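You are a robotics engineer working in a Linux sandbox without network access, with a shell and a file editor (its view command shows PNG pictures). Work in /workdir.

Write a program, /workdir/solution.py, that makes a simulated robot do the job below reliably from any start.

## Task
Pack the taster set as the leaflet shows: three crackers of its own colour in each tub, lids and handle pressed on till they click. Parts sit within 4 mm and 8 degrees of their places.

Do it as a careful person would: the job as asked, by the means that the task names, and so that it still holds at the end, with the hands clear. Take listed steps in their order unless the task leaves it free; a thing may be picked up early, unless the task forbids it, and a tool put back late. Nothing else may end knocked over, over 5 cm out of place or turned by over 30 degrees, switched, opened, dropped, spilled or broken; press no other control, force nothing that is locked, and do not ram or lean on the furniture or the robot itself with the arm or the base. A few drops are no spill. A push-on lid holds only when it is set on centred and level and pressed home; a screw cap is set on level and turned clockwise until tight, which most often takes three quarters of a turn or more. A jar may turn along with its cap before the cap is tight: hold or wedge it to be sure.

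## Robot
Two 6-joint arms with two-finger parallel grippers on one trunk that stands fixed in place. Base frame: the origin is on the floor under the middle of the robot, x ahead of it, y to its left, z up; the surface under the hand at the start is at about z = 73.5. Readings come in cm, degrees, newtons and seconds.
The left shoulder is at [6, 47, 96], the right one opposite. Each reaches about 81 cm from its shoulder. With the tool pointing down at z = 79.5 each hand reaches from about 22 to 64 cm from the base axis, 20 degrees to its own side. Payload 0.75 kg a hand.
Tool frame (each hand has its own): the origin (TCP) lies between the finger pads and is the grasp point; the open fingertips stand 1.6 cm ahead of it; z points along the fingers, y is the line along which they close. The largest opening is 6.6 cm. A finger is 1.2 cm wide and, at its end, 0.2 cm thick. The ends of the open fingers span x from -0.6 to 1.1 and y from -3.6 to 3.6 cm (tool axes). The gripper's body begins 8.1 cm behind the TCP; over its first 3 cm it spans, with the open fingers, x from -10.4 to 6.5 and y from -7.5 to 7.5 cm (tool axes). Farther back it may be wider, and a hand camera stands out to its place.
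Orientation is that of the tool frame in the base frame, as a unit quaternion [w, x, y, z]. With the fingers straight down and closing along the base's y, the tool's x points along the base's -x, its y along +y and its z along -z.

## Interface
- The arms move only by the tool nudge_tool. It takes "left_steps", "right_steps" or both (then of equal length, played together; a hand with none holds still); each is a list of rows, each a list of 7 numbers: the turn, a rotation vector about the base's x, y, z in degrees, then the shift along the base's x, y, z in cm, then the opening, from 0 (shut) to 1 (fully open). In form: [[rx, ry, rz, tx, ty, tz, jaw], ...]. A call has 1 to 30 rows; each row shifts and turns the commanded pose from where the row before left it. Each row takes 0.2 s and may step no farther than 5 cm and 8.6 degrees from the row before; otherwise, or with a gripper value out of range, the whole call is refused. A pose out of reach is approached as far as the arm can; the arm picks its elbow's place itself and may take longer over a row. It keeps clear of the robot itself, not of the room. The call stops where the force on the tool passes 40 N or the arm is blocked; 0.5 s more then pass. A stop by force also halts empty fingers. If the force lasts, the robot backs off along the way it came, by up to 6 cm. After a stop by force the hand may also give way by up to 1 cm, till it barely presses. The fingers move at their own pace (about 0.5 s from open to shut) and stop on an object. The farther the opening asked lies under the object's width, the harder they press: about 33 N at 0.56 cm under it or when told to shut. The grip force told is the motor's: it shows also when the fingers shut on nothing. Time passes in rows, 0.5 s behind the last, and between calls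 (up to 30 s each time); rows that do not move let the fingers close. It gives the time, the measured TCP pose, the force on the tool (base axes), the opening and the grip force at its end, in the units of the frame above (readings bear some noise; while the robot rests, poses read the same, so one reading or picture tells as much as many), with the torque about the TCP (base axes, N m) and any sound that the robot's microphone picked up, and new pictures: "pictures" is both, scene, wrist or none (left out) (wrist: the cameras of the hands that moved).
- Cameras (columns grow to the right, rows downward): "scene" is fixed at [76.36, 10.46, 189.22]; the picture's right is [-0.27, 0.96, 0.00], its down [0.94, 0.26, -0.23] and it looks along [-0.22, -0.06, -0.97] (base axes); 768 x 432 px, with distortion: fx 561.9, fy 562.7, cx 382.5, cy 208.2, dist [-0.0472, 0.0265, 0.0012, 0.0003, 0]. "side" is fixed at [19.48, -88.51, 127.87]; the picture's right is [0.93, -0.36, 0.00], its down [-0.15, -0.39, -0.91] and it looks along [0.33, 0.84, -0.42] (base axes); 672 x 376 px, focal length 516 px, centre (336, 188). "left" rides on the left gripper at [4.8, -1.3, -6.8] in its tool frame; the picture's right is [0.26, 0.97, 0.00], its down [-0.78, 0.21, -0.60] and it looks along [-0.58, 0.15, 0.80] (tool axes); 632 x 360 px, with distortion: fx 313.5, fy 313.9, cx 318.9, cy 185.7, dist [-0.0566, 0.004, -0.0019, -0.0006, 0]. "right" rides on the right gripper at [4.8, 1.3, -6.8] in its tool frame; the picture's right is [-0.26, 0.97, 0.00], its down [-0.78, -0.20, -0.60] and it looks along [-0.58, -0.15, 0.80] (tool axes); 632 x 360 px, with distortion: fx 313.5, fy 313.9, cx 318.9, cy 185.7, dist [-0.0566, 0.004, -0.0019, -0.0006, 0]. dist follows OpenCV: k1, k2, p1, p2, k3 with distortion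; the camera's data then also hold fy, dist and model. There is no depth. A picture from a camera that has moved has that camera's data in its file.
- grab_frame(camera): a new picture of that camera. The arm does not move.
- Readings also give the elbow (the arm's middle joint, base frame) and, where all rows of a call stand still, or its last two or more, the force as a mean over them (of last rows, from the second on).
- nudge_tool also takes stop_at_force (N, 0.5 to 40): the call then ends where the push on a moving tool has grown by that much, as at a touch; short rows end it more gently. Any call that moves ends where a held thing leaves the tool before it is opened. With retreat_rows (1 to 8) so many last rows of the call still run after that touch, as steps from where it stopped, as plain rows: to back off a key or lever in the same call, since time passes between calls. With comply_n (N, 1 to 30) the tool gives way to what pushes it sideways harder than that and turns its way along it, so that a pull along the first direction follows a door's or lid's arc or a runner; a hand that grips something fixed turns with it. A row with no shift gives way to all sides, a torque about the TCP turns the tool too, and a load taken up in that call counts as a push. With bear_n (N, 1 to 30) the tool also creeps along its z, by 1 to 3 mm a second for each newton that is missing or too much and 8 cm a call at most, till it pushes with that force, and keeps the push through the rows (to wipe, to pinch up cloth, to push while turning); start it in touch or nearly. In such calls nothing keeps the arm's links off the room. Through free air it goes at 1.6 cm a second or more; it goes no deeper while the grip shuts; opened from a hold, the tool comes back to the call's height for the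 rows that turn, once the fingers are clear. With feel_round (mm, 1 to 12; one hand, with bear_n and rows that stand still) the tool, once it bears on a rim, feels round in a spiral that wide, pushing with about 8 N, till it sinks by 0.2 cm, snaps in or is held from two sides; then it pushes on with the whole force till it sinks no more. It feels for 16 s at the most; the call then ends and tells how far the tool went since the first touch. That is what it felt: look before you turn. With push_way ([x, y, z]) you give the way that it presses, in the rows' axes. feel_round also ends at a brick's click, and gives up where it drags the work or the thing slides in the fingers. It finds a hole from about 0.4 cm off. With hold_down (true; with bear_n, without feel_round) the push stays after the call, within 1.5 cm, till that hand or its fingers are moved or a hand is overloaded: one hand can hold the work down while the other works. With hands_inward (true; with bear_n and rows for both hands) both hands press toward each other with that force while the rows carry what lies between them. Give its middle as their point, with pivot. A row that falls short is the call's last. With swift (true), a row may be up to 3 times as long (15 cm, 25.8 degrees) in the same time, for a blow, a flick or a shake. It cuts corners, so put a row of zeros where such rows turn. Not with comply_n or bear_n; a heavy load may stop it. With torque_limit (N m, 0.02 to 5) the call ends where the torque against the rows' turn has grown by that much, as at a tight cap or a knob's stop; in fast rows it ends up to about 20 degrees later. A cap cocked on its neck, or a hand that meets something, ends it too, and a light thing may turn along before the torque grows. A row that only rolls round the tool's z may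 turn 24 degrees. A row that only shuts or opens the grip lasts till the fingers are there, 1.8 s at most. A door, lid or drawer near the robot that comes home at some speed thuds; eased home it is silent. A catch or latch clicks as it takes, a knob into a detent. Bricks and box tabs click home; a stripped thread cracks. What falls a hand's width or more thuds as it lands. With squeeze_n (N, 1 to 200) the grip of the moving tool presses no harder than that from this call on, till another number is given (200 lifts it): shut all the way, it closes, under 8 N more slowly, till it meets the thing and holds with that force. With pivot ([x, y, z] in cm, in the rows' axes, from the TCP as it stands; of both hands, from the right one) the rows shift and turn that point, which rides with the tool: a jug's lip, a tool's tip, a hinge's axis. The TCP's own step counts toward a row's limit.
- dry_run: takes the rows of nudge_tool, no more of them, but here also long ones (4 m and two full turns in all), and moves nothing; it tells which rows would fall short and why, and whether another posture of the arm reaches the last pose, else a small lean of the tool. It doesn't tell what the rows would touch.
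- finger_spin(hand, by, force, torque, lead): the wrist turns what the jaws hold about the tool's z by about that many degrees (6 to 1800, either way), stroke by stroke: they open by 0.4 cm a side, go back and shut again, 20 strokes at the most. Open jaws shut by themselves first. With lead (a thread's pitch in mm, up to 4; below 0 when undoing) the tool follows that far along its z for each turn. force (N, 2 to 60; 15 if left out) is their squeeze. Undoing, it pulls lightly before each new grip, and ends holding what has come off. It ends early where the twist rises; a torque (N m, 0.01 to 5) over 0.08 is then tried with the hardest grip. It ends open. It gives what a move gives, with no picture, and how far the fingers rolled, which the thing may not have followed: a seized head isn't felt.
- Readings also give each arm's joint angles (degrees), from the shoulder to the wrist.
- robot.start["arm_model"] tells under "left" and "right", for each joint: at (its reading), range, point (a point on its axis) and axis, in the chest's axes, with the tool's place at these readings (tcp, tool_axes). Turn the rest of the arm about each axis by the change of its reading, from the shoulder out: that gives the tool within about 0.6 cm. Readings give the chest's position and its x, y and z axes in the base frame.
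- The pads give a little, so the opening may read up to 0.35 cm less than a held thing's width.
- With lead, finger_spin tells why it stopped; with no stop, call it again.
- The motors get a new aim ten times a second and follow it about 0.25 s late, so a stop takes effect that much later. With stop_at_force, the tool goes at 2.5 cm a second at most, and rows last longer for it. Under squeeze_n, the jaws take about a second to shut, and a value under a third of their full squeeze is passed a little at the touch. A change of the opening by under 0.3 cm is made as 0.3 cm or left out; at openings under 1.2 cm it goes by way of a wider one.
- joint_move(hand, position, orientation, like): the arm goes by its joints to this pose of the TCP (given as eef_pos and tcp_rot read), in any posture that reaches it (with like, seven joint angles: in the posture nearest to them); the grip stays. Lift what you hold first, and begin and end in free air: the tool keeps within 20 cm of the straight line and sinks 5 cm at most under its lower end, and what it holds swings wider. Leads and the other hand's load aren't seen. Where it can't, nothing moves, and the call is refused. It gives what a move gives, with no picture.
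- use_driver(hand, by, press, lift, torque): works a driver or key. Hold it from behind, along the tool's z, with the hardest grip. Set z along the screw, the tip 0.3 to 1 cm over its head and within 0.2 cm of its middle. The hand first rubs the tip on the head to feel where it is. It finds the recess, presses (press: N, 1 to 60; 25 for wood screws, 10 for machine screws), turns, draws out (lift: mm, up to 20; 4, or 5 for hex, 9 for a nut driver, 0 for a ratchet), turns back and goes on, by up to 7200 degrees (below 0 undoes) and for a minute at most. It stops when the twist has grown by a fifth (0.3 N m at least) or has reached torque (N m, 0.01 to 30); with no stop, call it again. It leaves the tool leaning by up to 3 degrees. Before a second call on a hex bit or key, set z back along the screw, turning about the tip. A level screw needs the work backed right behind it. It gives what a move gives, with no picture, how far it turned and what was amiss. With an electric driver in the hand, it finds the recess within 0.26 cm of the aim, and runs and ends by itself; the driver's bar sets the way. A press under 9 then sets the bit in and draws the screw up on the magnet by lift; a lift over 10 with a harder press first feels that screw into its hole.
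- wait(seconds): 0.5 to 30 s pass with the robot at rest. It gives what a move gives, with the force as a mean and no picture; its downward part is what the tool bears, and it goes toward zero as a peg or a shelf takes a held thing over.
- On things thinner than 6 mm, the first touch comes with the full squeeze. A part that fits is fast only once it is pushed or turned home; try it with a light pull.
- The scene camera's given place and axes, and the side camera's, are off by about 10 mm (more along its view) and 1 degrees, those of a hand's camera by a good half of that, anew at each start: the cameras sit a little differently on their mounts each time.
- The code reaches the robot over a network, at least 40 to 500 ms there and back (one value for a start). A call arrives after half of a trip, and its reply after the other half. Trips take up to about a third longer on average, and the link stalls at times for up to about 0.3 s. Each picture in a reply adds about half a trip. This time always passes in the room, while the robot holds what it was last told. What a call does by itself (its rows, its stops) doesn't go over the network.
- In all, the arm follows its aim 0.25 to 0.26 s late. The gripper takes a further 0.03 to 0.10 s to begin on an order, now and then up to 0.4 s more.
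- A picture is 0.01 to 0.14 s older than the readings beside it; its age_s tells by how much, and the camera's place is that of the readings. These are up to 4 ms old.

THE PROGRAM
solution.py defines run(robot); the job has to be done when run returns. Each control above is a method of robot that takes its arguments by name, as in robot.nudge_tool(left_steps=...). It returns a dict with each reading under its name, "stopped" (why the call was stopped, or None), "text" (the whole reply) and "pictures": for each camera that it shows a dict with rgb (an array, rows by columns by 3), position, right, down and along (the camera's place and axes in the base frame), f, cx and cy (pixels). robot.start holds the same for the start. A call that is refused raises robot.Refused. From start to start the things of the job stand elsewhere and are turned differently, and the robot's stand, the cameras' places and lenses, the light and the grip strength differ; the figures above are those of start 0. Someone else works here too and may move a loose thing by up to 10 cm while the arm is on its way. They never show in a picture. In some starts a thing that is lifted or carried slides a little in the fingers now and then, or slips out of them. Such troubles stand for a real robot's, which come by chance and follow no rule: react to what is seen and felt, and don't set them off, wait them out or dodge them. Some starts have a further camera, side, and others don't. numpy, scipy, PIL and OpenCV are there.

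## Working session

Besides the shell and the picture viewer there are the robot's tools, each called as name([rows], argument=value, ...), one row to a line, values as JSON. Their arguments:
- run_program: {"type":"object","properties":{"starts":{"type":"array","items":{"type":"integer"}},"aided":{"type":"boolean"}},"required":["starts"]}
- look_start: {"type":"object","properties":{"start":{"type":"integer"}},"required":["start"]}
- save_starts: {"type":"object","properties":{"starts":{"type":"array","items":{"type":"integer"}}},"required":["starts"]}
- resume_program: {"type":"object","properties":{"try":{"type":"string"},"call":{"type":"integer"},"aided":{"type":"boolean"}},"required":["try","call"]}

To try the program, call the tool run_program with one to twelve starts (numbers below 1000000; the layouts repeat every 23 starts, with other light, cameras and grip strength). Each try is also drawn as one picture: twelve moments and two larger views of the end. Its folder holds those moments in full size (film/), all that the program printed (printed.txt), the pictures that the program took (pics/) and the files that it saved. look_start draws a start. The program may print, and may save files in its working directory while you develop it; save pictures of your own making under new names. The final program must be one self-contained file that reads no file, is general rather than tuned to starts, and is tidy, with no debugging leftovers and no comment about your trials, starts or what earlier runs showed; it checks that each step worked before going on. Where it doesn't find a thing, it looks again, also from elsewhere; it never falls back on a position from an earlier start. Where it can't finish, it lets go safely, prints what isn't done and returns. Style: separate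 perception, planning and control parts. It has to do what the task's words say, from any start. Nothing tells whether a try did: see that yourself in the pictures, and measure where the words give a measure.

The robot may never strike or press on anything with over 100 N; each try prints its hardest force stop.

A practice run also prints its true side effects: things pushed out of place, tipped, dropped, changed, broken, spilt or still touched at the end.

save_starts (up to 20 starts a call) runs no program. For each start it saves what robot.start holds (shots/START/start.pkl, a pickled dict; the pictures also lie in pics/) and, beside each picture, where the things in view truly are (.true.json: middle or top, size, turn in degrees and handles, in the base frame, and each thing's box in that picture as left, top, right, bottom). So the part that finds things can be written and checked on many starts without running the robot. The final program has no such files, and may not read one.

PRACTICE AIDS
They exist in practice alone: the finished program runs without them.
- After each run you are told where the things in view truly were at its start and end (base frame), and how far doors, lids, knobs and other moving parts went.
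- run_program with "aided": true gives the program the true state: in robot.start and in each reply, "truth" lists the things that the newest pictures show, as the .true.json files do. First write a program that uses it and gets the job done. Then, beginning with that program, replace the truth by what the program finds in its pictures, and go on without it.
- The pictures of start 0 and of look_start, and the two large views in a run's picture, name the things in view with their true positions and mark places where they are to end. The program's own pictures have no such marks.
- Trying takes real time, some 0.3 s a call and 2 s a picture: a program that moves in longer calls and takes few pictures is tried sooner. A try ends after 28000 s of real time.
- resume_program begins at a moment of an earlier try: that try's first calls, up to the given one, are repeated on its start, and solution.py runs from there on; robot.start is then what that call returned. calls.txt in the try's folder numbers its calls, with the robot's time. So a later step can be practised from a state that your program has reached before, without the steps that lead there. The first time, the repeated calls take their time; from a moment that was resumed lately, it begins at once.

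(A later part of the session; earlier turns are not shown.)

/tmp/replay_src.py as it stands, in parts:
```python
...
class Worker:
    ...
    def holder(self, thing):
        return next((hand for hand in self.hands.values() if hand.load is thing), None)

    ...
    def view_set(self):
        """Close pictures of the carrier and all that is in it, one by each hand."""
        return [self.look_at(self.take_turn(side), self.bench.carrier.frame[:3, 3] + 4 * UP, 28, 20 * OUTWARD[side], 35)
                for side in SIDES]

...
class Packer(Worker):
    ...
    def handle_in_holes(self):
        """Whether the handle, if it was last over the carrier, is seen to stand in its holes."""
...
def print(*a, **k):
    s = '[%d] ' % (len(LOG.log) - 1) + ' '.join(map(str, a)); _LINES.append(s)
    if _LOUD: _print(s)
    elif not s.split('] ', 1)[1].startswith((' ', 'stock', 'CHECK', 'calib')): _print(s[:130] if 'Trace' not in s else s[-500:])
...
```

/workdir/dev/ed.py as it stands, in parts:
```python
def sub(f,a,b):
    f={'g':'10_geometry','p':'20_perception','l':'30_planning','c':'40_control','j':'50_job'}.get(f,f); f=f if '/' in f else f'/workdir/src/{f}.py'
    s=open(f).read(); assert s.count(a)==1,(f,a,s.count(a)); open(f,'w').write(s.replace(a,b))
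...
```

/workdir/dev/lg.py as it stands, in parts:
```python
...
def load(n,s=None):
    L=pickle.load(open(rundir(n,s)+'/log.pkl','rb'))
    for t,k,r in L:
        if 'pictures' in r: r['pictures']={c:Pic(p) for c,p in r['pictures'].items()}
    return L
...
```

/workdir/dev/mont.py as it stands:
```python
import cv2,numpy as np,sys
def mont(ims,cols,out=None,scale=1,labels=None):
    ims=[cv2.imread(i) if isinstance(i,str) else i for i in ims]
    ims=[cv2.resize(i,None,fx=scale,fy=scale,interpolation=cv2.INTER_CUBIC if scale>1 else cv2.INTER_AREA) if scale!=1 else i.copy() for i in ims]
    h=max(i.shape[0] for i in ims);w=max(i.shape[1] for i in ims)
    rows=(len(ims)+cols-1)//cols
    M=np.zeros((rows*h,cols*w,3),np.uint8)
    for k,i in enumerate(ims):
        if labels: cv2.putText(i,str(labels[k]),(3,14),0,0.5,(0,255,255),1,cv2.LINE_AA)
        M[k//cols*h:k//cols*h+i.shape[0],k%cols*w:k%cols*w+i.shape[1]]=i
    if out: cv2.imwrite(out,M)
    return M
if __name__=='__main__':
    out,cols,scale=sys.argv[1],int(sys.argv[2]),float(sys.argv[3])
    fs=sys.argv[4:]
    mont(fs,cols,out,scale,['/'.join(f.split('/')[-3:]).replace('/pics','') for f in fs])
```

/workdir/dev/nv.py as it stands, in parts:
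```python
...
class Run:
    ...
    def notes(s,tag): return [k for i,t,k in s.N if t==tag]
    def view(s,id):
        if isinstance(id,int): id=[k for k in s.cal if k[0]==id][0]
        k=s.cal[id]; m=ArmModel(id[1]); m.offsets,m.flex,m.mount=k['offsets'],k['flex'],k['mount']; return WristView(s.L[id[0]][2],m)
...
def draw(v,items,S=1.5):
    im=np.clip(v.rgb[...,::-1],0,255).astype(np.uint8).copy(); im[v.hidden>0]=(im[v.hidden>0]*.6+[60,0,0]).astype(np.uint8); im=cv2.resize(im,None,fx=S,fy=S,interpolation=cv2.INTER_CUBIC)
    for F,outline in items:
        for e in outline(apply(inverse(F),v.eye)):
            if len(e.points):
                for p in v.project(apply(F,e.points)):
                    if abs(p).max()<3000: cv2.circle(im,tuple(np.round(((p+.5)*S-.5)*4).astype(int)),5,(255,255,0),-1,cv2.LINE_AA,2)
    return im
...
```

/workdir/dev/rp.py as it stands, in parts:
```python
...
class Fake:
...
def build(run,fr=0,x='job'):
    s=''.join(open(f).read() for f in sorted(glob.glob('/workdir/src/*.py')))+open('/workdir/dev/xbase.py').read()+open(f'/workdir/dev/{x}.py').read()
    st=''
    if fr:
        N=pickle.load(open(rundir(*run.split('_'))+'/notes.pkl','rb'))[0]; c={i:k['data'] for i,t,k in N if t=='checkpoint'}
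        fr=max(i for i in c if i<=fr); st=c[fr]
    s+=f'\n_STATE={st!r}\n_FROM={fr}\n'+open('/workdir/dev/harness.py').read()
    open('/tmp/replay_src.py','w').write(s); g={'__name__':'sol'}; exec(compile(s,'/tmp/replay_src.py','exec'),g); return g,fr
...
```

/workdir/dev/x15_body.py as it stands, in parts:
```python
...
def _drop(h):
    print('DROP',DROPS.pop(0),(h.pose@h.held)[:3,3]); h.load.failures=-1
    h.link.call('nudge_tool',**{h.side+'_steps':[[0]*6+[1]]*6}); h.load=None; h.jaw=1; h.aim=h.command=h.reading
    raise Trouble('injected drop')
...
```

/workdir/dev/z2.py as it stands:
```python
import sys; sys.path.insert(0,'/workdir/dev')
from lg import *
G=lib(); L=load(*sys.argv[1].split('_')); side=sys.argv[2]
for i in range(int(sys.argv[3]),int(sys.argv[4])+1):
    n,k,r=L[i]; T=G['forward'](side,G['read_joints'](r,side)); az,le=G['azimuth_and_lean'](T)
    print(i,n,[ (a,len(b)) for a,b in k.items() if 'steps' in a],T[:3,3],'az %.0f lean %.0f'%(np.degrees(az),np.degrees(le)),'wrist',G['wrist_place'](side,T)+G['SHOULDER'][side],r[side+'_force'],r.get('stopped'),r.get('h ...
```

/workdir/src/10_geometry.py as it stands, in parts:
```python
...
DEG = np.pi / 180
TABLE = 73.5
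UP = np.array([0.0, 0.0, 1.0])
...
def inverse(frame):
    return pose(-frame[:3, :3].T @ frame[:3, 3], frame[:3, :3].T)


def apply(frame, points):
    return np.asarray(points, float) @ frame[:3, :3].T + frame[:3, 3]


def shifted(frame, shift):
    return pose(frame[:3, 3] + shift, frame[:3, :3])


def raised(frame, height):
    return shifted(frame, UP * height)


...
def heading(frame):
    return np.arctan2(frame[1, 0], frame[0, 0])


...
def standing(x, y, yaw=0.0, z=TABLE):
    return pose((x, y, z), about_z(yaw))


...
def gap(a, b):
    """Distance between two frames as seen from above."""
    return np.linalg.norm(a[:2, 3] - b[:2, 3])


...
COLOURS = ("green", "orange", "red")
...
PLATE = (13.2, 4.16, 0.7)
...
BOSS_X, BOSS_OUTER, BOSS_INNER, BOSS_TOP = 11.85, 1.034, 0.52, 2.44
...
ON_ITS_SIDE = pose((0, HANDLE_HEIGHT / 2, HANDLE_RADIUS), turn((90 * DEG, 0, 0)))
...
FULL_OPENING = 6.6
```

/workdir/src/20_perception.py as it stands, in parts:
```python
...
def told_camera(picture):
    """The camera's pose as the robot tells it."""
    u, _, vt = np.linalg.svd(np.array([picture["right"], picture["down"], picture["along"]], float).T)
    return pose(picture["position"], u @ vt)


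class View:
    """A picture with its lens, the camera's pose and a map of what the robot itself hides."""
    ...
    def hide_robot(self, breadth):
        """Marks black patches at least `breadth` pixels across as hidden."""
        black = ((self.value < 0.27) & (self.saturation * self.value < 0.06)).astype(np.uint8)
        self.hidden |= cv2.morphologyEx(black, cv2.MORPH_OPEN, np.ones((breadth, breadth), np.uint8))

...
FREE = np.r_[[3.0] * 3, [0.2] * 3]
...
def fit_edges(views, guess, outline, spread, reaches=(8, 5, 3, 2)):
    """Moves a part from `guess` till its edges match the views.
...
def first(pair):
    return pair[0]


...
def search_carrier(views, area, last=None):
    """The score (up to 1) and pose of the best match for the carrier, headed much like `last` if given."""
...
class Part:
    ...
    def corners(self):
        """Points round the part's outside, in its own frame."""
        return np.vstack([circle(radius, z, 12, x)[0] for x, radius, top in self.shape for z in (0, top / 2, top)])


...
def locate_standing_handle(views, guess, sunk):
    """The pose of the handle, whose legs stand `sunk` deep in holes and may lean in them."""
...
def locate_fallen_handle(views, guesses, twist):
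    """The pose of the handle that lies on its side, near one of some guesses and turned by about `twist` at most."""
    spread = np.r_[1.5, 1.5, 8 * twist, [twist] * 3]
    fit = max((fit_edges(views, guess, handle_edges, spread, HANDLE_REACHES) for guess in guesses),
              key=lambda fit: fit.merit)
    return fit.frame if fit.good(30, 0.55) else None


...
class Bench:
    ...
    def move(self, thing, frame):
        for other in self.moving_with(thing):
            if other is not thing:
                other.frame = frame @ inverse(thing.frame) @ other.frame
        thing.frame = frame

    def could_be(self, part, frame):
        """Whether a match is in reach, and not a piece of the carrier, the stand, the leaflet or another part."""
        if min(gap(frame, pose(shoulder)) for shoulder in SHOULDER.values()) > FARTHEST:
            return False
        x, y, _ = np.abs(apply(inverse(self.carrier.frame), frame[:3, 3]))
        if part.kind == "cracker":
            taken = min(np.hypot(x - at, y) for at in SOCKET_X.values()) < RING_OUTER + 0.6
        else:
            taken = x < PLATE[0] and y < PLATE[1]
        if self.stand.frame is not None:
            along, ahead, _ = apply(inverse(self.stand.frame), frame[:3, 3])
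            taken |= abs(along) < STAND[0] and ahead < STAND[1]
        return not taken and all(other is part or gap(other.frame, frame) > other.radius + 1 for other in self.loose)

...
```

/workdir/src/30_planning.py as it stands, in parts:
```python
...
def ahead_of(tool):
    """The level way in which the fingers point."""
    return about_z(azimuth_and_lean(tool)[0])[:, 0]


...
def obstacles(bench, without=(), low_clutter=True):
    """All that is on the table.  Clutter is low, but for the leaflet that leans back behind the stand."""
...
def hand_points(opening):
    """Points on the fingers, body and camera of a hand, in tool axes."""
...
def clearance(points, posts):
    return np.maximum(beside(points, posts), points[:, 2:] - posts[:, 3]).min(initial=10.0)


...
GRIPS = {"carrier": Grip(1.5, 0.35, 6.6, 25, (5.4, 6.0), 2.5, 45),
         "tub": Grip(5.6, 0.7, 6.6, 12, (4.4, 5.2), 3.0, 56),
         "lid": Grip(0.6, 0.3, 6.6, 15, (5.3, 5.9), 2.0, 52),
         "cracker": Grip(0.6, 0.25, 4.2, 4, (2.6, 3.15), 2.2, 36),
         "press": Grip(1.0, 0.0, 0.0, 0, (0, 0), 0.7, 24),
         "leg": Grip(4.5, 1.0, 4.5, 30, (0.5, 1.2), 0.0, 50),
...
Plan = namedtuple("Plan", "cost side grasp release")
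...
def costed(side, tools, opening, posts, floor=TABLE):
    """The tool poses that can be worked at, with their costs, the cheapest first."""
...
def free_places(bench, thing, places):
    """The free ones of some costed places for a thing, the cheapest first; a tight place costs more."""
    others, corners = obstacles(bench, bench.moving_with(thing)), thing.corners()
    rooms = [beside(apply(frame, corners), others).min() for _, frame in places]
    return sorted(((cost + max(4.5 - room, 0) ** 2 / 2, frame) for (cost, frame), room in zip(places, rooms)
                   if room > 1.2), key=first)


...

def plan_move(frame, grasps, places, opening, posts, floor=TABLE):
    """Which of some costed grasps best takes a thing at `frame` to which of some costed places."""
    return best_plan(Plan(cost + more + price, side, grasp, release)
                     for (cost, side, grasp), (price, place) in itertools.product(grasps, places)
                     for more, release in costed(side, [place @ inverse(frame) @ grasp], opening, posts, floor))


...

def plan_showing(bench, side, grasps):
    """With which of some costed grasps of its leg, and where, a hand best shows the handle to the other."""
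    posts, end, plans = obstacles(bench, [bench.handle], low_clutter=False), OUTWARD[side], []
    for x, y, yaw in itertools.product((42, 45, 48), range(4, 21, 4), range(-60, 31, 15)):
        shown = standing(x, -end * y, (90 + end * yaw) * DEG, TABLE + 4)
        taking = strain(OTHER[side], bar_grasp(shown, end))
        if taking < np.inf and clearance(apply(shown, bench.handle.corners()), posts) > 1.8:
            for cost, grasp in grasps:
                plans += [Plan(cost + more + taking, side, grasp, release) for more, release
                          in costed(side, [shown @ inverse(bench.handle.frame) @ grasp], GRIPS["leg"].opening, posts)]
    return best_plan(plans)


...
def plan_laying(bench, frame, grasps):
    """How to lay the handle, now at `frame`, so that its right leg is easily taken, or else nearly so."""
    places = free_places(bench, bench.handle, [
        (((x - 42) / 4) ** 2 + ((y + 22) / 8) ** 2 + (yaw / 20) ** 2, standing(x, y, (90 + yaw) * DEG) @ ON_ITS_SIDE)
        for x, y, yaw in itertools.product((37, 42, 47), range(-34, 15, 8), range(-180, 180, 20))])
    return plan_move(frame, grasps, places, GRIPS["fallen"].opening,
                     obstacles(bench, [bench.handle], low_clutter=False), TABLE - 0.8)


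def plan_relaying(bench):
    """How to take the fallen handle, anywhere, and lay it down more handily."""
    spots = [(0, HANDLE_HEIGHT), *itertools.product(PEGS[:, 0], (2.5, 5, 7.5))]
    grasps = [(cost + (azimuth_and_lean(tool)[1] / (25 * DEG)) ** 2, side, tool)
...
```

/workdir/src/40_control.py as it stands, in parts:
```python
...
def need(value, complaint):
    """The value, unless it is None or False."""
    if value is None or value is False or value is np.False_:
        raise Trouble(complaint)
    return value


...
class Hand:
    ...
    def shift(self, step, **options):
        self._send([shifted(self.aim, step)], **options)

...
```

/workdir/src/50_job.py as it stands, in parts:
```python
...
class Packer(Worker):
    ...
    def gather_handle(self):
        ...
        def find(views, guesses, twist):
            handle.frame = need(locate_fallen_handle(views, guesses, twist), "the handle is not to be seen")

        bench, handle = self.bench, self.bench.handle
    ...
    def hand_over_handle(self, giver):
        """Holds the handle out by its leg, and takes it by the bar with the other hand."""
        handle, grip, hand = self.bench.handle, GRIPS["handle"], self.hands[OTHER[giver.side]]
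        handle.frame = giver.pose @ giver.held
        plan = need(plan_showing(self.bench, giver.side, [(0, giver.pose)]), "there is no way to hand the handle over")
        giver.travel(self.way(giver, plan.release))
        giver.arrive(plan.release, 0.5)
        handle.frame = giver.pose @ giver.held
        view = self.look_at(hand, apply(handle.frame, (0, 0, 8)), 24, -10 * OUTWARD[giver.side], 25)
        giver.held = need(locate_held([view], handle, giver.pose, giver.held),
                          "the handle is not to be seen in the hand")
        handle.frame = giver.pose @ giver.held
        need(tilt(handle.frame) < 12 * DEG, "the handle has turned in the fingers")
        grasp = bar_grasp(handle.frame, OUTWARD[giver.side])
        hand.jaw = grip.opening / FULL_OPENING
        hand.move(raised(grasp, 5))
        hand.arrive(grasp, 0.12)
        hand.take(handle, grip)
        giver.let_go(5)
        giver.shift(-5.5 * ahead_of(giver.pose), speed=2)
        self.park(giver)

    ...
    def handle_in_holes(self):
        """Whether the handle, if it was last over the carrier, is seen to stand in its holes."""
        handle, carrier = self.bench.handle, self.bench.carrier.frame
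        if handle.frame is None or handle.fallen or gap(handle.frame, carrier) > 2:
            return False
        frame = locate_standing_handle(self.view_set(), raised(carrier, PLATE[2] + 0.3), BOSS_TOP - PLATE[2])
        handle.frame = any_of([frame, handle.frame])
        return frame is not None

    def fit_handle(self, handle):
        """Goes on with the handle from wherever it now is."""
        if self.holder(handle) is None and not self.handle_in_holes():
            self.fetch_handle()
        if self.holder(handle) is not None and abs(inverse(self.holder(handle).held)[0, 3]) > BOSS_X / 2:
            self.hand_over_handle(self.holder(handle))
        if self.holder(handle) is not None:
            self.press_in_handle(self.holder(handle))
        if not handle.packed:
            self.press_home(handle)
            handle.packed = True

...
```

```bash
cd /workdir && awk '/DROP/{f=1} f' runs/049_start831014/dbg.txt | cut -c1-230 | grep -v ' carrier \[' | head -32; python dev/z2.py 49_831014 right 368 380
```

```text
[325] DROP ('leg', 0.3) [59.31 -4.69 77.39]
[326] Packing the pink handle: injected drop.
[344] stock  stand (array([66. ,  1.2]), 96)
[344]   IN []
[344] CHECKPOINT pink handle
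[344]   plan left cost 0.6 lean 40 az 6>-9
[347]   handle False None (22 0.07)
[362]   fallen (array([65.82, -4.75, 74.85]), 84, 90, 1, array([-0.48, -0.08,  0.92,  0.78,  0.29, -1.39])) (1258 0.98) (534 0.41) (646 0.50) []
[364]   fallen (array([65.95, -4.84, 74.89]), 84, 91, 1, array([ 0.13, -0.08,  0.09,  0.06,  0.48, -0.06])) (392 0.99) []
[364]   plan_raising False
[364]   plan_relaying True
[364]   plan right cost 5.9 lean 24 az -36>-54
[365]   fallen (array([65.83, -4.85, 74.92]), 83, 91, 1, array([-0.12, -0.01,  0.02, -0.2 , -0.07, -0.09])) (83 0.98) []
[367]   fallen (array([65.62, -4.76, 74.98]), 83, 91, 0, array([-0.21,  0.1 ,  0.05, -0.48, -0.15, -0.08])) (66 0.99) []
[371]   grip 0.88 33.1 at [-0.23 -0.27 -0.34 -0.48  0.47  0.08]
[375]   let go pink handle [ 36.87 -16.08  74.5 ] F [-13.2, -10.4, 24.2] w 0.88
[376] !! stopped in row 1 (right hand): the force on the tool passed its limit at 68 N (the readings are from after the stop); the commanded pose is now the measured one None
[376] Packing the pink handle: stopped in row 1 (right hand): the force on the tool passed its limit at 68 N (the readings are from after the stop).
[394] stock  stand (array([66. ,  1.6]), 96)
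[394]   IN []
[394] CHECKPOINT pink handle
[394]   plan left cost 0.6 lean 40 az 6>-9
[397]   handle False None (41 0.12)
[412]   fallen (array([ 41.6 , -18.75,  74.48]), 72, 86, 0, array([-0.25, -0.32,  0.1 , -1.74, -3.56,  1.76])) (366 0.68) (953 0.79) (364 0.67) []
[414]   fallen (array([ 41.92, -18.77,  74.26]), 72, 88, 0, array([ 0.29, -0.05,  0.  ,  0.94,  1.94,  0.42])) (351 1.00) []
[414]   plan_raising True
[414]   plan right cost 3.2 lean -30 az -46>-22
[414]   plan_raising True
[414]   plan right cost 3.2 lean -30 az -46>-22
[415]   fallen (array([ 41.95, -18.69,  74.33]), 72, 88, -1, array([ 0.03,  0.08,  0.04, -0.41, -0.13, -0.04])) (80 1.00) []
[417]   fallen (array([ 41.87, -18.66,  74.38]), 72, 88, -1, array([-0.08,  0.03,  0.04, -0.42, -0.07,  0.04])) (66 1.00) []
[420]   grip 0.85 33.4 at [ 0.16 -0.01 -0.02  0.24 -0.22  0.2 ]
368 nudge_tool [('right_steps', 5)] [ 60.53 -15.62  78.06] az -4 lean 26 wrist [ 51.85 -14.31  95.99] [3.5, 3.0, 3.5] None None []
369 nudge_tool [('right_steps', 3)] [ 60.21 -15.8   75.6 ] az -3 lean 25 wrist [ 51.79 -14.36  93.64] [-12.6, -8.8, 4.9] None None []
370 nudge_tool [('right_steps', 1)] [ 60.24 -15.79  75.61] az -3 lean 25 wrist [ 51.78 -14.35  93.63] [-12.5, -10.2, 4.1] None None []
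371 nudge_tool [('right_steps', 2)] [ 60.25 -15.78  75.61] az -3 lean 25 wrist [ 51.79 -14.34  93.63] [-13.2, -9.5, 3.5] None None []
372 nudge_tool [('right_steps', 9)] [ 60.2  -15.83  79.83] az -3 lean 25 wrist [ 51.86 -14.27  97.9 ] [2.7, 2.0, -7.4] None None []
373 nudge_tool [('right_steps', 14)] [ 34.91 -27.29  78.14] az -15 lean 26 wrist [ 26.69 -24.48  96.11] [5.8, 7.2, -6.8] None None []
374 nudge_tool [('right_steps', 5)] [ 34.64 -27.41  76.2 ] az -15 lean 26 wrist [ 26.43 -24.43  94.15] [-4.7, -5.4, 5.2] None None []
375 nudge_tool [('right_steps', 4)] [ 34.67 -27.39  75.41] az -15 lean 26 wrist [ 26.35 -24.4   93.31] [-13.2, -10.4, 24.2] None None []
376 nudge_tool [('right_steps', 1)] [ 34.37 -28.41  75.53] az -16 lean 26 wrist [ 26.3  -24.84  93.43] [1.3, 2.0, 0.0] stopped in row 1 (right hand): the force on the tool passed its limit at 68 N (the readings are from after the stop); the commanded pose is now the measured one None []
377 nudge_tool [('right_steps', 3)] [ 34.67 -27.88  78.63] az -16 lean 26 wrist [ 26.35 -24.68  96.49] [1.0, -0.3, -8.7] None None []
378 nudge_tool [('right_steps', 10)] [ 28.84 -35.59 103.  ] az 28 lean 0 wrist [ 28.51 -35.1  122.95] [0.9, 0.8, -6.1] None None []
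379 joint_move [] [ 28.49 -36.24 102.54] az 29 lean -1 wrist [ 28.32 -35.25 122.47] [7.9, 3.4, 5.1] None None []
380 nudge_tool [('left_steps', 8)] [ 28.5  -36.31 102.51] az 29 lean -1 wrist [ 28.28 -35.3  122.44] [6.2, 2.6, 2.5] None None ['left']
```

```bash
cd /workdir && python dev/lg.py 49_831014 v/a.png 3 0.8 363-367 380-384 413-415; python - <<'E'
import sys; sys.path.insert(0,'/workdir/dev')
from lg import *
L=load(49,831014); print(L[376][2]['text'][:900]); print(L[376][1])
for i in (375,376): print([ (t['name'],t['centre'],t['yaw'],t['tilt']) for t in L[i][2].get('truth') or []][:20])
E
grep -v '^call\|^$' runs/049_start831014/printed.txt | tail -5; ls runs/049_start831014
```

```text
['363 right', '364 right', '365 right', '367 right', '380 left', '381 left', '382 left', '383 left', '413 right', '414 right', '415 right']
clock: 819.1
left_eef_pos: [27.56, 36.21, 102.99]
left_tcp_rot: [-0.009, 0.212, 0.977, 0.0]
left_force: [0.1, -1.3, 2.2]
left_mean force: [1.68, -1.33, -0.15]
left_wrist_torque: [0.12, 0.25, -0.02]
left_gripper_width: 6.6
left_grasp_force: 0.0
left_joint angles: [26.4, -21.3, 0.0, 117.3, 0.2, 85.0, 1.9]
left_elbow: [1.2, 49.38, 126.1]
right_eef_pos: [34.37, -28.41, 75.53]
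right_tcp_rot: [0.218, 0.127, 0.966, -0.064]
right_force: [1.3, 2.0, 0.0]
right_mean force: [-15.15, -11.6, 24.72]
right_wrist_torque: [-0.09, 0.0, -0.14]
right_gripper_width: 2.96
right_grasp_force: 0.0
right_joint angles: [47.5, 24.5, 0.0, 131.5, -60.4, 28.8, 117.6]
right_elbow: [18.13, -33.81, 120.78]
right joints allow a turn about the tool's z of: [50.0, -290.0]
chest position: [-0.01, 0.0, 96.0]
chest axes: [[1.0, 0.0001, 0.0002], [-0.0001, 1.0, 0.0], [-0.0002, 0.0, 1.0]]
stops so far: 1, the hardest at 68 N
stopp
{'right_steps': [[0.0, 0.0, 0.0, 0.0, 0.0, 0.0, 0.6060606060606061]]}
[('pink tub carrier', [28.5, 3.1, 74.7], -90.0, 0), ('green taster tub', [28.4, 10.2, 77.8], -3.0, 0), ('green wheel cracker', [27.5, 9.8, 77.3], 119.0, 90), ('green wheel cracker', [28.9, 10.6, 75.4], 45.0, 180), ('green wheel cracker', [28.8, 11.0, 77.6], -60.0, 90), ('orange taster tub', [28.4, 3.1, 77.8], 91.0, 0), ('orange wheel cracker', [28.6, 3.1, 75.4], -120.0, 0), ('orange wheel cracker', [28.3, 3.7, 77.1], 41.0, 0), ('orange wheel cracker', [28.7, 2.3, 78.5], 37.0, 49), ('red taster tub', [28.4, -4.1, 77.8], -177.0, 0), ('red wheel cracker', [29.0, -4.1, 75.4], -33.0, 180), ('red wheel cracker', [27.8, -4.2, 77.1], -57.0, 3), ('red wheel cracker', [29.3, -3.9, 78.5], 120.0, 48), ('green taster lid', [28.4, 10.2, 81.2], 34.0, 0), ('orange taster lid', [28.4, 3.1, 81.2], -78.0, 0), ('red taster lid', [28.4, -4.1, 81.2], 113.0, 0)]
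[('pink tub carrier', [28.5, 3.1, 74.7], -90.0, 0), ('green taster tub', [28.4, 10.2, 77.8], -3.0, 0), ('green wheel cracker', [27.5, 9.8, 77.3], 119.0, 90), ('green wheel cracker', [28.9, 10.6, 75.4], 45.0, 180), ('green wheel cracker', [28.8, 11.0, 77.6], -60.0, 90), ('orange taster tub', [28.4, 3.1, 77.8], 91.0, 0), ('orange wheel cracker', [28.6, 3.1, 75.4], -120.0, 0), ('orange wheel cracker', [28.3, 3.7, 77.1], 41.0, 0), ('orange wheel cracker', [28.7, 2.3, 78.5], 37.0, 49), ('red taster tub', [28.4, -4.1, 77.8], -177.0, 0), ('red wheel cracker', [29.0, -4.1, 75.4], -33.0, 180), ('red wheel cracker', [27.8, -4.2, 77.1], -57.0, 3), ('red wheel cracker', [29.3, -3.9, 78.5], 120.0, 48), ('green taster lid', [28.4, 10.2, 81.2], 34.0, 0), ('orange taster lid', [28.4, 3.1, 81.2], -78.0, 0), ('red taster lid', [28.4, -4.1, 81.2], 113.0, 0)]
[326] Packing the pink handle: injected drop.
[376] !! stopped in row 1 (right hand): the force on the tool passed its limit at 68 N (the readings are from after the stop); the
[376] Packing the pink handle: stopped in row 1 (right hand): the force on the tool passed its limit at 68 N (the readings are fro
[449] The taster set is packed.
[449] real s 1076 cpu 57
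calls.txt
dbg.txt
film
film.png
log.pkl
notes.pkl
pics
printed.txt
solution.py
```

View /workdir/v/a.png

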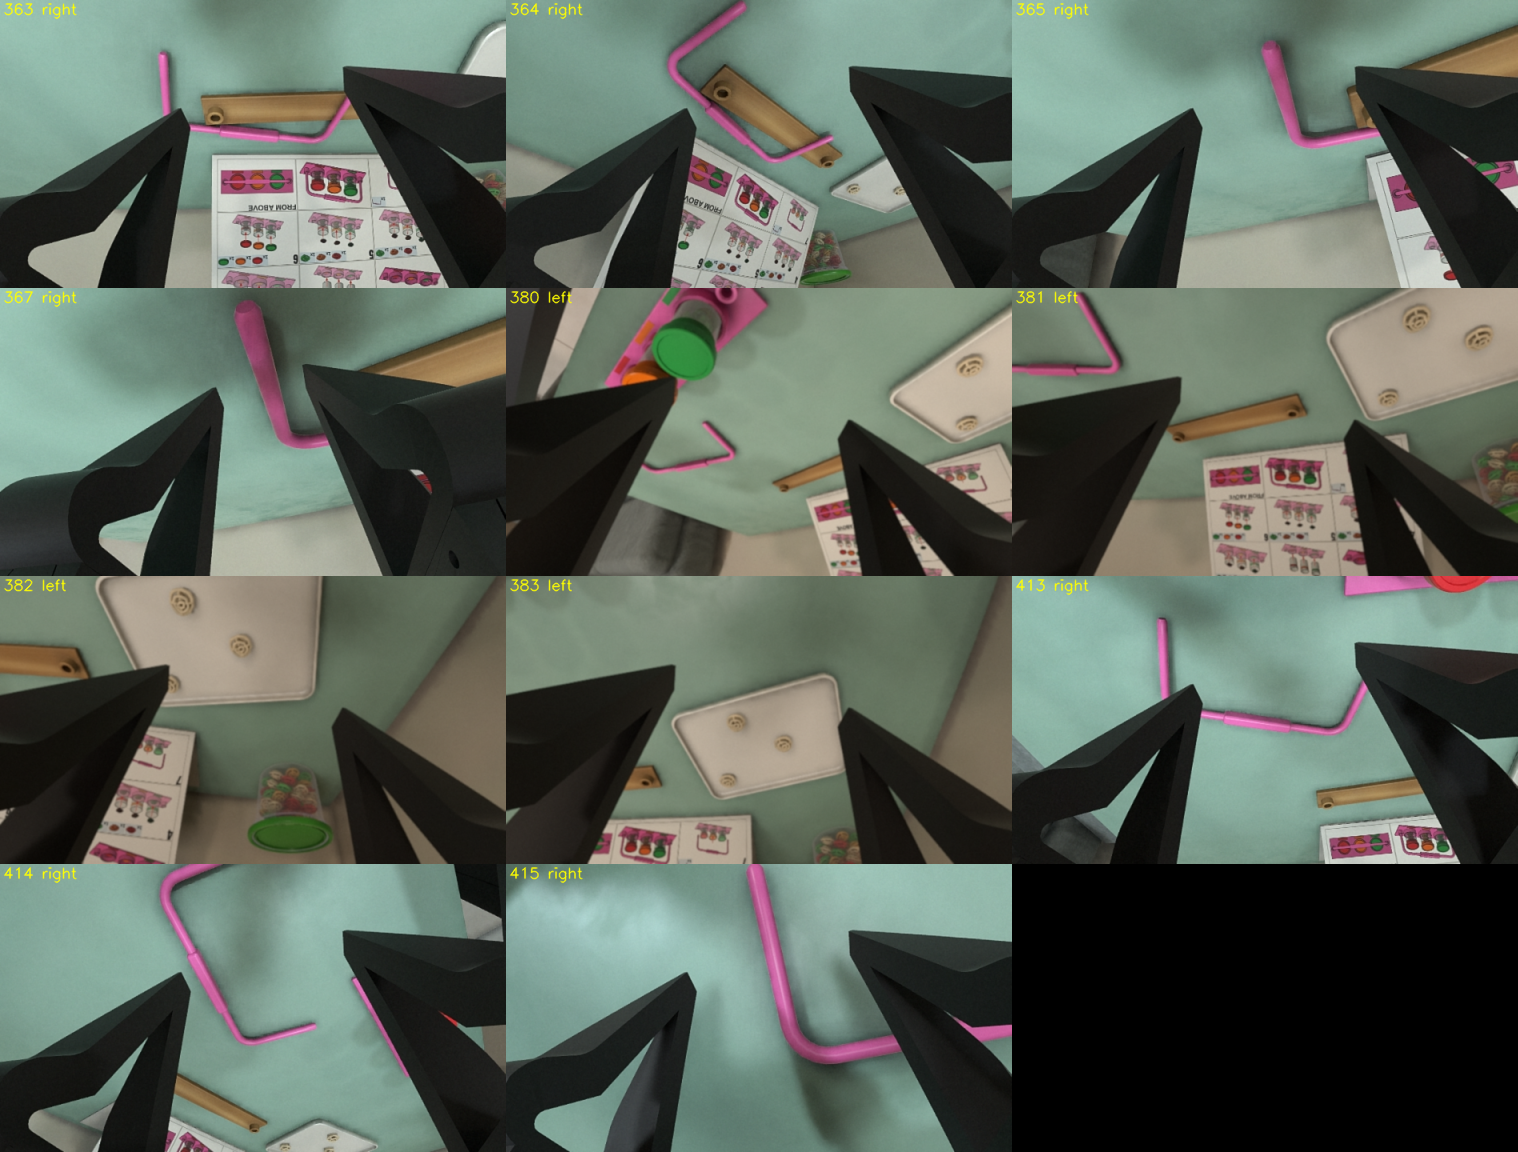

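```bash
cd /workdir && for s in 819256 836079 837092 838105 839118; do echo "=== $s"; awk '/DROP/{f=1} f' runs/049_start$s/dbg.txt | cut -c1-200 | grep  'DROP\|fallen\|Packing\|plan_\|!!\| handle' | awk '/DROP/{n++} n>=2' | head -12; done; python dev/mont.py v/a.png 3 0.7 $(for s in 819256 836079 837092 838105 839118; do ls runs/049_start$s/film/11_*; done)
```

```text
=== 819256
[382] DROP ('leg', 0.98) [ 47.57 -15.97  77.64]
[383] !! None thud
[383] Packing the pink handle: injected drop.
[401] CHECKPOINT pink handle
[403]   handle False None (50 0.15)
[419]   fallen (array([ 50.45, -18.69,  74.37]), -126, 88, 0, array([ 0.13,  0.  ,  0.23,  0.92,  1.36, -1.43])) (1399 0.97) (1398 0.97) (647 0.53) []
[421]   fallen (array([ 50.43, -18.71,  74.31]), -126, 89, 0, array([-0.01,  0.  ,  0.01, -0.19, -0.73,  0.21])) (361 1.00) []
[421]   plan_raising False
[421]   plan_relaying False
[421] Packing the pink handle: there is no way to move the pink handle.
[438] CHECKPOINT pink handle
[440]   handle False None (47 0.14)
=== 836079
[407] DROP ('bar', 1) [28.84  2.55 77.78]
[408] Packing the pink handle: injected drop.
[426] CHECKPOINT pink handle
[429]   handle False None (27 0.09)
[444]   fallen None (79 0.08) (80 0.08) (241 0.19) []
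[444] Packing the pink handle: the handle is not to be seen.
[461] CHECKPOINT pink handle
[464]   handle False None (28 0.10)
[479]   fallen None (96 0.10) (91 0.10) (45 0.04) []
[479] Packing the pink handle: the handle is not to be seen.
[496] CHECKPOINT pink handle
[499]   handle False None (18 0.06)
=== 837092
[416] DROP ('bar', 0.81) [30.74  2.74 83.76]
[417] Packing the pink handle: injected drop.
[434] CHECKPOINT pink handle
[437]   handle False None (31 0.09)
[452]   fallen None (312 0.25) (385 0.29) (304 0.26) []
[452] Packing the pink handle: the handle is not to be seen.
[469] CHECKPOINT pink handle
[472]   handle False None (32 0.09)
[487]   fallen None (364 0.28) (322 0.27) (406 0.31) []
[487] Packing the pink handle: the handle is not to be seen.
[504] CHECKPOINT pink handle
[507]   handle False None (28 0.08)
=== 838105
[401] DROP ('bar', 0.88) [27.05  3.13 83.8 ]
[402] Packing the pink handle: injected drop.
[419] CHECKPOINT pink handle
[421]   handle False None (16 0.05)
[437]   fallen None (31 0.22) (54 0.16) (86 0.09) []
[437] Packing the pink handle: the handle is not to be seen.
[454] CHECKPOINT pink handle
[456]   handle False None (19 0.06)
[472]   fallen None (39 0.12) (31 0.22) (44 0.18) []
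[472] Packing the pink handle: the handle is not to be seen.
[489] CHECKPOINT pink handle
[491]   handle False None (33 0.11)
=== 839118
[353] DROP ('bar', 0.8) [27.07  0.05 83.57]
[354] Packing the pink handle: injected drop.
[371] CHECKPOINT pink handle
[374]   handle False None (30 0.10)
[389]   fallen None (26 0.17) (36 0.12) (43 0.30) []
[389] Packing the pink handle: the handle is not to be seen.
[406] CHECKPOINT pink handle
[409]   handle False None (31 0.10)
[424]   fallen None (28 0.19) (37 0.13) (40 0.29) []
[424] Packing the pink handle: the handle is not to be seen.
[441] CHECKPOINT pink handle
[444]   handle False None (31 0.10)
```

View /workdir/v/a.png

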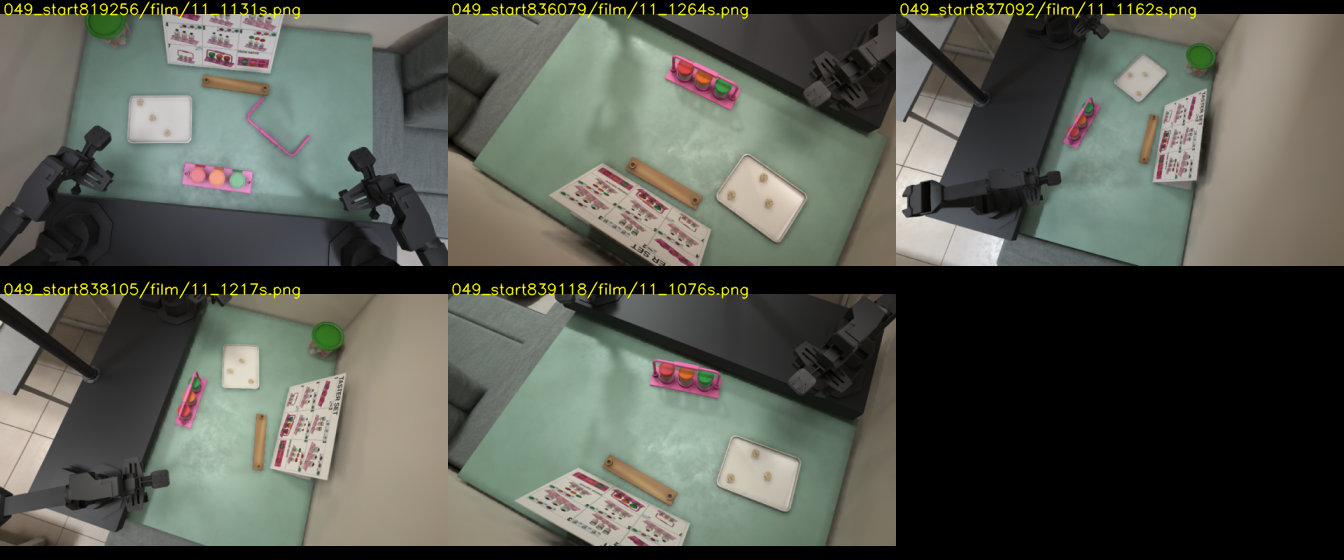

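```bash
cd /workdir && python - <<'E'
import sys; sys.path.insert(0,'/workdir/dev')
from lg import *
ims=[];lab=[]
for s,c in ((836079,426),(837092,434),(838105,419),(839118,371)):
    L=load(49,s); k=0
    for i in range(c,c-6,-1):
        for cam,p in L[i][2].get('pictures',{}).items():
            if k<2: ims.append(p['rgb'][...,::-1].copy()); lab.append(f'{s} {i} {cam}'); k+=1
    print(s,[(i,t['centre'],t['yaw'],t['tilt'],t['foot_top_z']) for i in range(c-30,len(L)) for t in L[i][2].get('truth') or [] if t['name']=='pink carrier handle'][-1:],[(t['centre'],t['yaw']) for i in range(c-10,c) for t in L[i][2].get('truth') or [] if t['name']=='pink tub carrier'][-1:])
mont(ims,4,'v/a.png',0.7,lab)
E
```

```text
836079 [] [([29.0, 2.6, 74.7], -88.0)]
837092 [] [([30.7, 2.5, 74.7], -103.0)]
838105 [] [([27.4, 3.2, 74.7], -90.0)]
839118 [] [([27.2, 0.2, 74.7], -78.0)]
```

View /workdir/v/a.png

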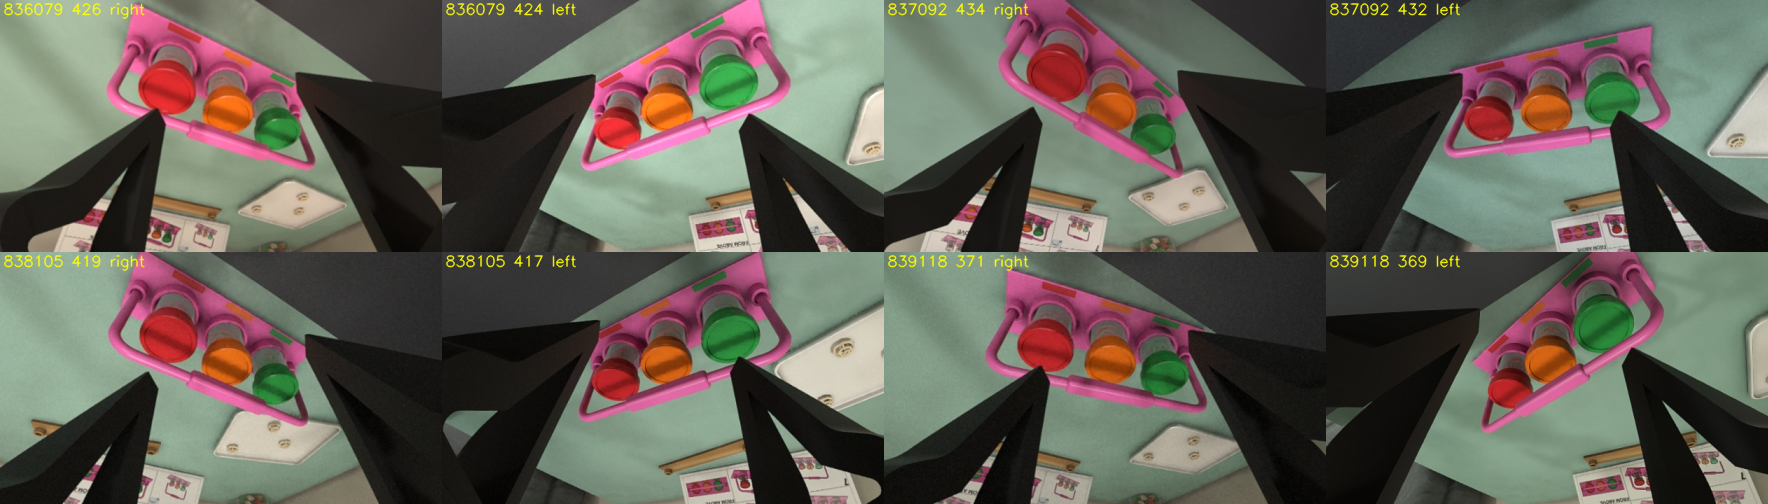

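```bash
cd /workdir && cp -r src src_old9 && cat dev/ed.py && python - <<'E'
import sys; sys.path.insert(0,'/workdir/dev')
from ed import *
sub('j','''        """Whether the handle, if it was last over the carrier, is seen to stand in its holes."""
        handle, carrier = self.bench.handle, self.bench.carrier.frame
        if handle.frame is None or handle.fallen or gap(handle.frame, carrier) > 2:
            return False
        frame = locate_standing_handle(self.view_set(), raised(carrier, PLATE[2] + 0.3), BOSS_TOP - PLATE[2])
''','''        """Whether the handle is seen to stand in its holes."""
        handle = self.bench.handle
        handle.frame = raised(self.bench.carrier.frame, PLATE[2] + 0.3)
        frame = locate_standing_handle(self.view_set(), handle.frame, BOSS_TOP - PLATE[2])
''')
sub('j','''        if self.holder(handle) is None and not self.handle_in_holes():''','''        if self.holder(handle) is None and not (handle.failures and self.handle_in_holes()):''')
sub('j','''        giver.shift(-5.5 * ahead_of(giver.pose), speed=2)
''','''        giver.move(off_leg(giver.pose), speed=2)
''')
sub('l','''def plan_showing(bench, side, grasps):''','''def off_leg(tool):
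    """The pose to which open fingers back away from the handle's leg."""
    return shifted(tool, -5.5 * ahead_of(tool))


def plan_showing(bench, side, grasps):''')
sub('l','''            for cost, grasp in grasps:
                plans += [Plan(cost + more + taking, side, grasp, release) for more, release
                          in costed(side, [shown @ inverse(bench.handle.frame) @ grasp], GRIPS["leg"].opening, posts)]
''','''            for cost, grasp in grasps:
                plans += [Plan(cost + more + taking, side, grasp, release) for more, release
                          in costed(side, [shown @ inverse(bench.handle.frame) @ grasp], GRIPS["leg"].opening, posts)
                          if clearance(apply(off_leg(release), hand_points(FULL_OPENING)), posts) > 1.5]
''')
sub('l','''    """How to lay the handle, now at `frame`, so that its right leg is easily taken, or else nearly so."""
    places = free_places(bench, bench.handle, [
        (((x - 42) / 4) ** 2 + ((y + 22) / 8) ** 2 + (yaw / 20) ** 2, standing(x, y, (90 + yaw) * DEG) @ ON_ITS_SIDE)
        for x, y, yaw in itertools.product((37, 42, 47), range(-34, 15, 8), range(-180, 180, 20))])
    return plan_move(frame, grasps, places, GRIPS["fallen"].opening,
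                     obstacles(bench, [bench.handle], low_clutter=False), TABLE - 0.8)
''','''    """How to lay the handle, now at `frame`, so that its right leg is easily taken, or else nearly so.

    It is let go a little above the table, which the fingertips would otherwise touch first.
    """
    places = free_places(bench, bench.handle, [
        (((x - 42) / 4) ** 2 + ((y + 22) / 8) ** 2 + (yaw / 20) ** 2,
         standing(x, y, (90 + yaw) * DEG, TABLE + 1) @ ON_ITS_SIDE)
        for x, y, yaw in itertools.product((37, 42, 47), range(-34, 15, 8), range(-180, 180, 20))])
    return plan_move(frame, grasps, places, GRIPS["fallen"].opening,
                     obstacles(bench, [bench.handle], low_clutter=False))
''')
sub('p','''    def could_be(self, part, frame):''','''    def note_fallen(self, frame):
        """Enters the fallen handle, which has till then counted as clutter."""
        self.handle.frame = frame
        apart = np.linalg.norm(self.clutter[:, None, :2] - apply(frame, self.handle.corners())[:, :2], axis=-1)
        self.clutter = self.clutter[apart.min(1) > 3.5]

    def could_be(self, part, frame):''')
sub('j','''            handle.frame = need(locate_fallen_handle(views, guesses, twist), "the handle is not to be seen")
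''','''            bench.note_fallen(need(locate_fallen_handle(views, guesses, twist), "the handle is not to be seen"))
''')
E
sed -i 's/; h.load.failures=-1//' dev/x15_body.py
cat > dev/z3.py <<'E'
from nv import *
import time,rp
run='49_819256'
g,fr=rp.build(run,401); g['LOG']=g['_Log'](rp.Fake(load(49,819256),fr)); job=g['resumed'](); b=job.bench
R=Run(run); F=[k['found'] for k in R.notes('fallen')]
b.handle.frame=[f for f in F if f is not None and abs(apply(f,UP*6)[0]-50.43)<.05][0]
print(len(b.clutter),g['plan_relaying'](b)); b.note_fallen(b.handle.frame); t=time.time(); p=g['plan_relaying'](b); print(len(b.clutter),p and (p.cost,p.side),time.time()-t)
if p: T=p.release@inverse(p.grasp)@b.handle.frame; print(apply(T,UP*6),heading(T)/DEG)
E
cd dev && python z3.py
```

```text
def sub(f,a,b):
    f={'g':'10_geometry','p':'20_perception','l':'30_planning','c':'40_control','j':'50_job'}.get(f,f); f=f if '/' in f else f'/workdir/src/{f}.py'
    s=open(f).read(); assert s.count(a)==1,(f,a,s.count(a)); open(f,'w').write(s.replace(a,b))
def between(f,a,b,new):
    """replace from the start of a up to (not including) b"""
    f={'g':'10_geometry','p':'20_perception','l':'30_planning','c':'40_control','j':'50_job'}.get(f,f); f=f if '/' in f else f'/workdir/src/{f}.py'
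    s=open(f).read(); assert s.count(a)==1,(f,a,s.count(a)); i=s.index(a); j=s.index(b,i+1) if b else len(s); open(f,'w').write(s[:i]+new+s[j:])
[401]   plan_relaying False
649 None
[401]   plan_relaying True
[401]   plan right cost 1.5 lean -6 az 15>-116
609 (np.float64(1.5218378414996703), 'right') 3.4135582447052
[ 42.35 -26.    74.97] 90.00000000000001
```

```bash
cd /workdir && python - <<'E'
import sys; sys.path.insert(0,'/workdir/dev')
from ed import *
sub('l','def plan_move(frame, grasps, places, opening, posts, floor=TABLE):','def plan_move(frame, grasps, places, opening, posts):')
sub('l','[place @ inverse(frame) @ grasp], opening, posts, floor))','[place @ inverse(frame) @ grasp], opening, posts))')
E
grep -v 'carrier \[' runs/046_start821282/dbg.txt | grep 'Packing\|!!\|packed' ; cat runs/043_start821282/printed.txt; awk '/CHECKPOINT pink handle/{f=1} f' runs/046_start821282/dbg.txt | cut -c1-160 | head -30; tail -5 runs/043_start821282/calls.txt; ls runs/043_start821282/pics | tail -40 | tr '\n' ' '
```

```text
[26] Packing the green tub: the carrier is not where it was.
[391] The taster set is packed.
Packing the orange tub: the fingers do not close well on the orange tub.
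Packing the pink handle: the handle is not to be seen over the carrier.
Packing the pink handle: the handle is not to be seen over the carrier.
The taster set is packed.
[348] CHECKPOINT pink handle
[348]   plan left cost 0.5 lean 40 az 4>2
[351]   handle True [ 0.09  0.12  0.   -0.    0.   -0.41] (277 0.87)
[351]   plan left cost 0.6 lean 40 az 3>2
[355]   grip 0.84 32.7 at [-0.19  0.05 -0.11  0.02  0.46 -0.01]
[359]   held [ 0.01  0.11  0.1  -0.62 -0.13  0.14] (158 0.82) T?
[365]   grip 1.5 33.6 at [-0.04 -0.17  0.02 -0.15  0.18  0.14]
[365]   let go pink handle [ 42.17 -15.96  77.04] F [-0.1, 0.6, 1.5] w 0.84
[373]   carrier [ 0.01 -0.02 -0.05  0.17  0.42  0.16] (153 0.95) Terr [ 0.26 -0.23 -0.05] tilt 0
[373]   held [ 0.13  0.15  0.24 -0.48 -0.07 -0.13] (326 0.67) T?
[383]      press [ 0.1  -0.02  0.24] [1.5, 2.2, 6.8] 
[383]      press [0.   0.04 0.18] [2.1, 2.9, 10.9] 
[383]      press [-0.03 -0.09  0.18] [-1.3, 0.8, 14.8] 
[383]      press [-0.08 -0.15  0.15] [4.1, 6.3, 22.4] 
[383]      press [-0.04 -0.13  0.05] [1.0, 5.6, 23.8] snap
[383]      press [-0.14 -0.16  0.08] [-0.6, -0.7, -2.7] 
[383]   let go pink handle [31.06  2.83 74.2 ] F [-0.6, -0.7, -2.7] w 1.5
[385]   IN []
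[389]   on tub green lid [ 0.22  0.   -0.13  0.24 -1.75  0.  ] (99 0.88) Terr [ 0.42 -0.1  -0.11] tilt 0
[389]   on tub orange lid [-0.05 -0.13 -0.03 -0.09 -0.63  0.  ] (85 0.77) Terr [ 0.21 -0.16 -0.01] tilt 0
[389]   on tub red lid [-0.06 -0.02 -0.01 -0.56 -0.76 -0.  ] (81 0.77) Terr [ 0.17 -0.18  0.01] tilt 0
[389]   handle True [-0.04 -0.01  0.04 -0.    0.   -0.4 ] (324 0.78)
[391] The taster set is packed.
[391] real s 764 cpu 37
436 915.2 s nudge_tool
437 918.3 s nudge_tool
438 922.3 s nudge_tool
439 926.5 s nudge_tool
440 927.5 s joint_move
401_right.json 401_right.png 409_right.json 409_right.png 413_right.json 413_right.png 424_left.json 424_left.png 425_left.json 425_left.png 435_right.json 435_right.png 445_left.json 445_left.png 446_left.json 446_left.png 447_left.json 447_left.png 456_left.json 456_left.png 457_left.json 457_left.png 458_left.json 458_left.png 464_left.json 464_left.png 465_left.json 465_left.png 466_left.json 466_left.png 473_left.json 473_left.png 474_left.json 474_left.png 475_left.json 475_left.png 489_left.json 489_left.png 491_right.json 491_right.png 
```

```bash
cd /workdir && cat runs/043_start821282/pics/445_left.json | head -c 600; echo; cat > dev/z4.py <<'E'
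from nv import *
import json,glob
from PIL import Image
d='/workdir/runs/043_start821282/pics/'
ims=[]
for n in (445,446,447,456,457,458,464,465,466,473,474,475):
    j=json.load(open(d+f'{n}_left.json')); j['rgb']=np.array(Image.open(d+f'{n}_left.png').convert('RGB'))
    v=View(j,told_camera(j)); v.hide_robot(9)
    sc,m=search_carrier([v],(np.array([20,-10.]),np.array([40,14.])))
    e=partial(carrier_edges,filled=COLOURS); f=fit_edges([v],m,e,FREE,(16,12,8,5,3,2,2))
    print(n,round(sc,2),f.frame[:3,3],f.agreeing,round(f.share,2)); ims.append(draw(v,[(f.frame,e)],1))
mont(ims[:9],3,'/workdir/v/a.png',0.8)
for d in sorted(glob.glob('/workdir/runs/049_*'))[1:]+['/workdir/runs/046_start821282']:
    R=Run(d.split('/')[-1].replace('start',''))
    for k in R.notes('handle'):
        if len(k['ids'])==3:
            vs=[R.view(i) for i in k['ids']]; c=[q for q in R.notes('carrier') if q['id']==k['ids'][0]][0]['found']
            c=standing(*c[:2,3],heading(c)); f=fit_edges(vs,c,partial(carrier_edges,filled=COLOURS),np.r_[0.5, 0.5, 0.03, 1e-4, 1e-4, 0.02]); print(R.name,f.agreeing,round(f.share,2))
E
cd dev && python z4.py
```

```text
{"position": [9.01, 17.78, 99.12], "right": [0.3266, 0.9425, -0.0709], "down": [0.5544, -0.1302, 0.8221], "along": [0.7656, -0.3078, -0.565], "f": 313.5, "cx": 318.9, "cy": 185.7, "fy": 313.9, "dist": [-0.0566, 0.004, -0.0019, -0.0006, 0], "model": "radial", "age_s": 0.108}
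445 0.45 [29.17  6.38 73.47] 87 0.77
446 0.53 [29.2   6.93 73.43] 82 0.67
447 0.51 [26.63 13.69 73.33] 14 0.61
456 0.46 [28.75  6.4  73.89] 93 0.86
457 0.53 [29.21  6.89 73.43] 91 0.77
458 0.52 [26.6  13.85 73.72] 13 0.23
464 0.46 [29.58  6.33 73.02] 80 0.7
465 0.53 [29.17  6.92 73.4 ] 87 0.7
466 0.47 [26.91 11.94 71.23] 18 0.62
473 0.45 [28.69  6.4  73.7 ] 103 0.93
474 0.54 [29.22  6.95 73.4 ] 74 0.62
475 0.47 [27.03 12.76 73.81] 21 0.49
049_830001 342 0.92
049_831014 311 0.89
049_832027 372 0.79
049_833040 310 0.85
049_834053 391 0.89
049_835066 384 0.88
049_840131 386 0.87
046_821282 355 0.76
```

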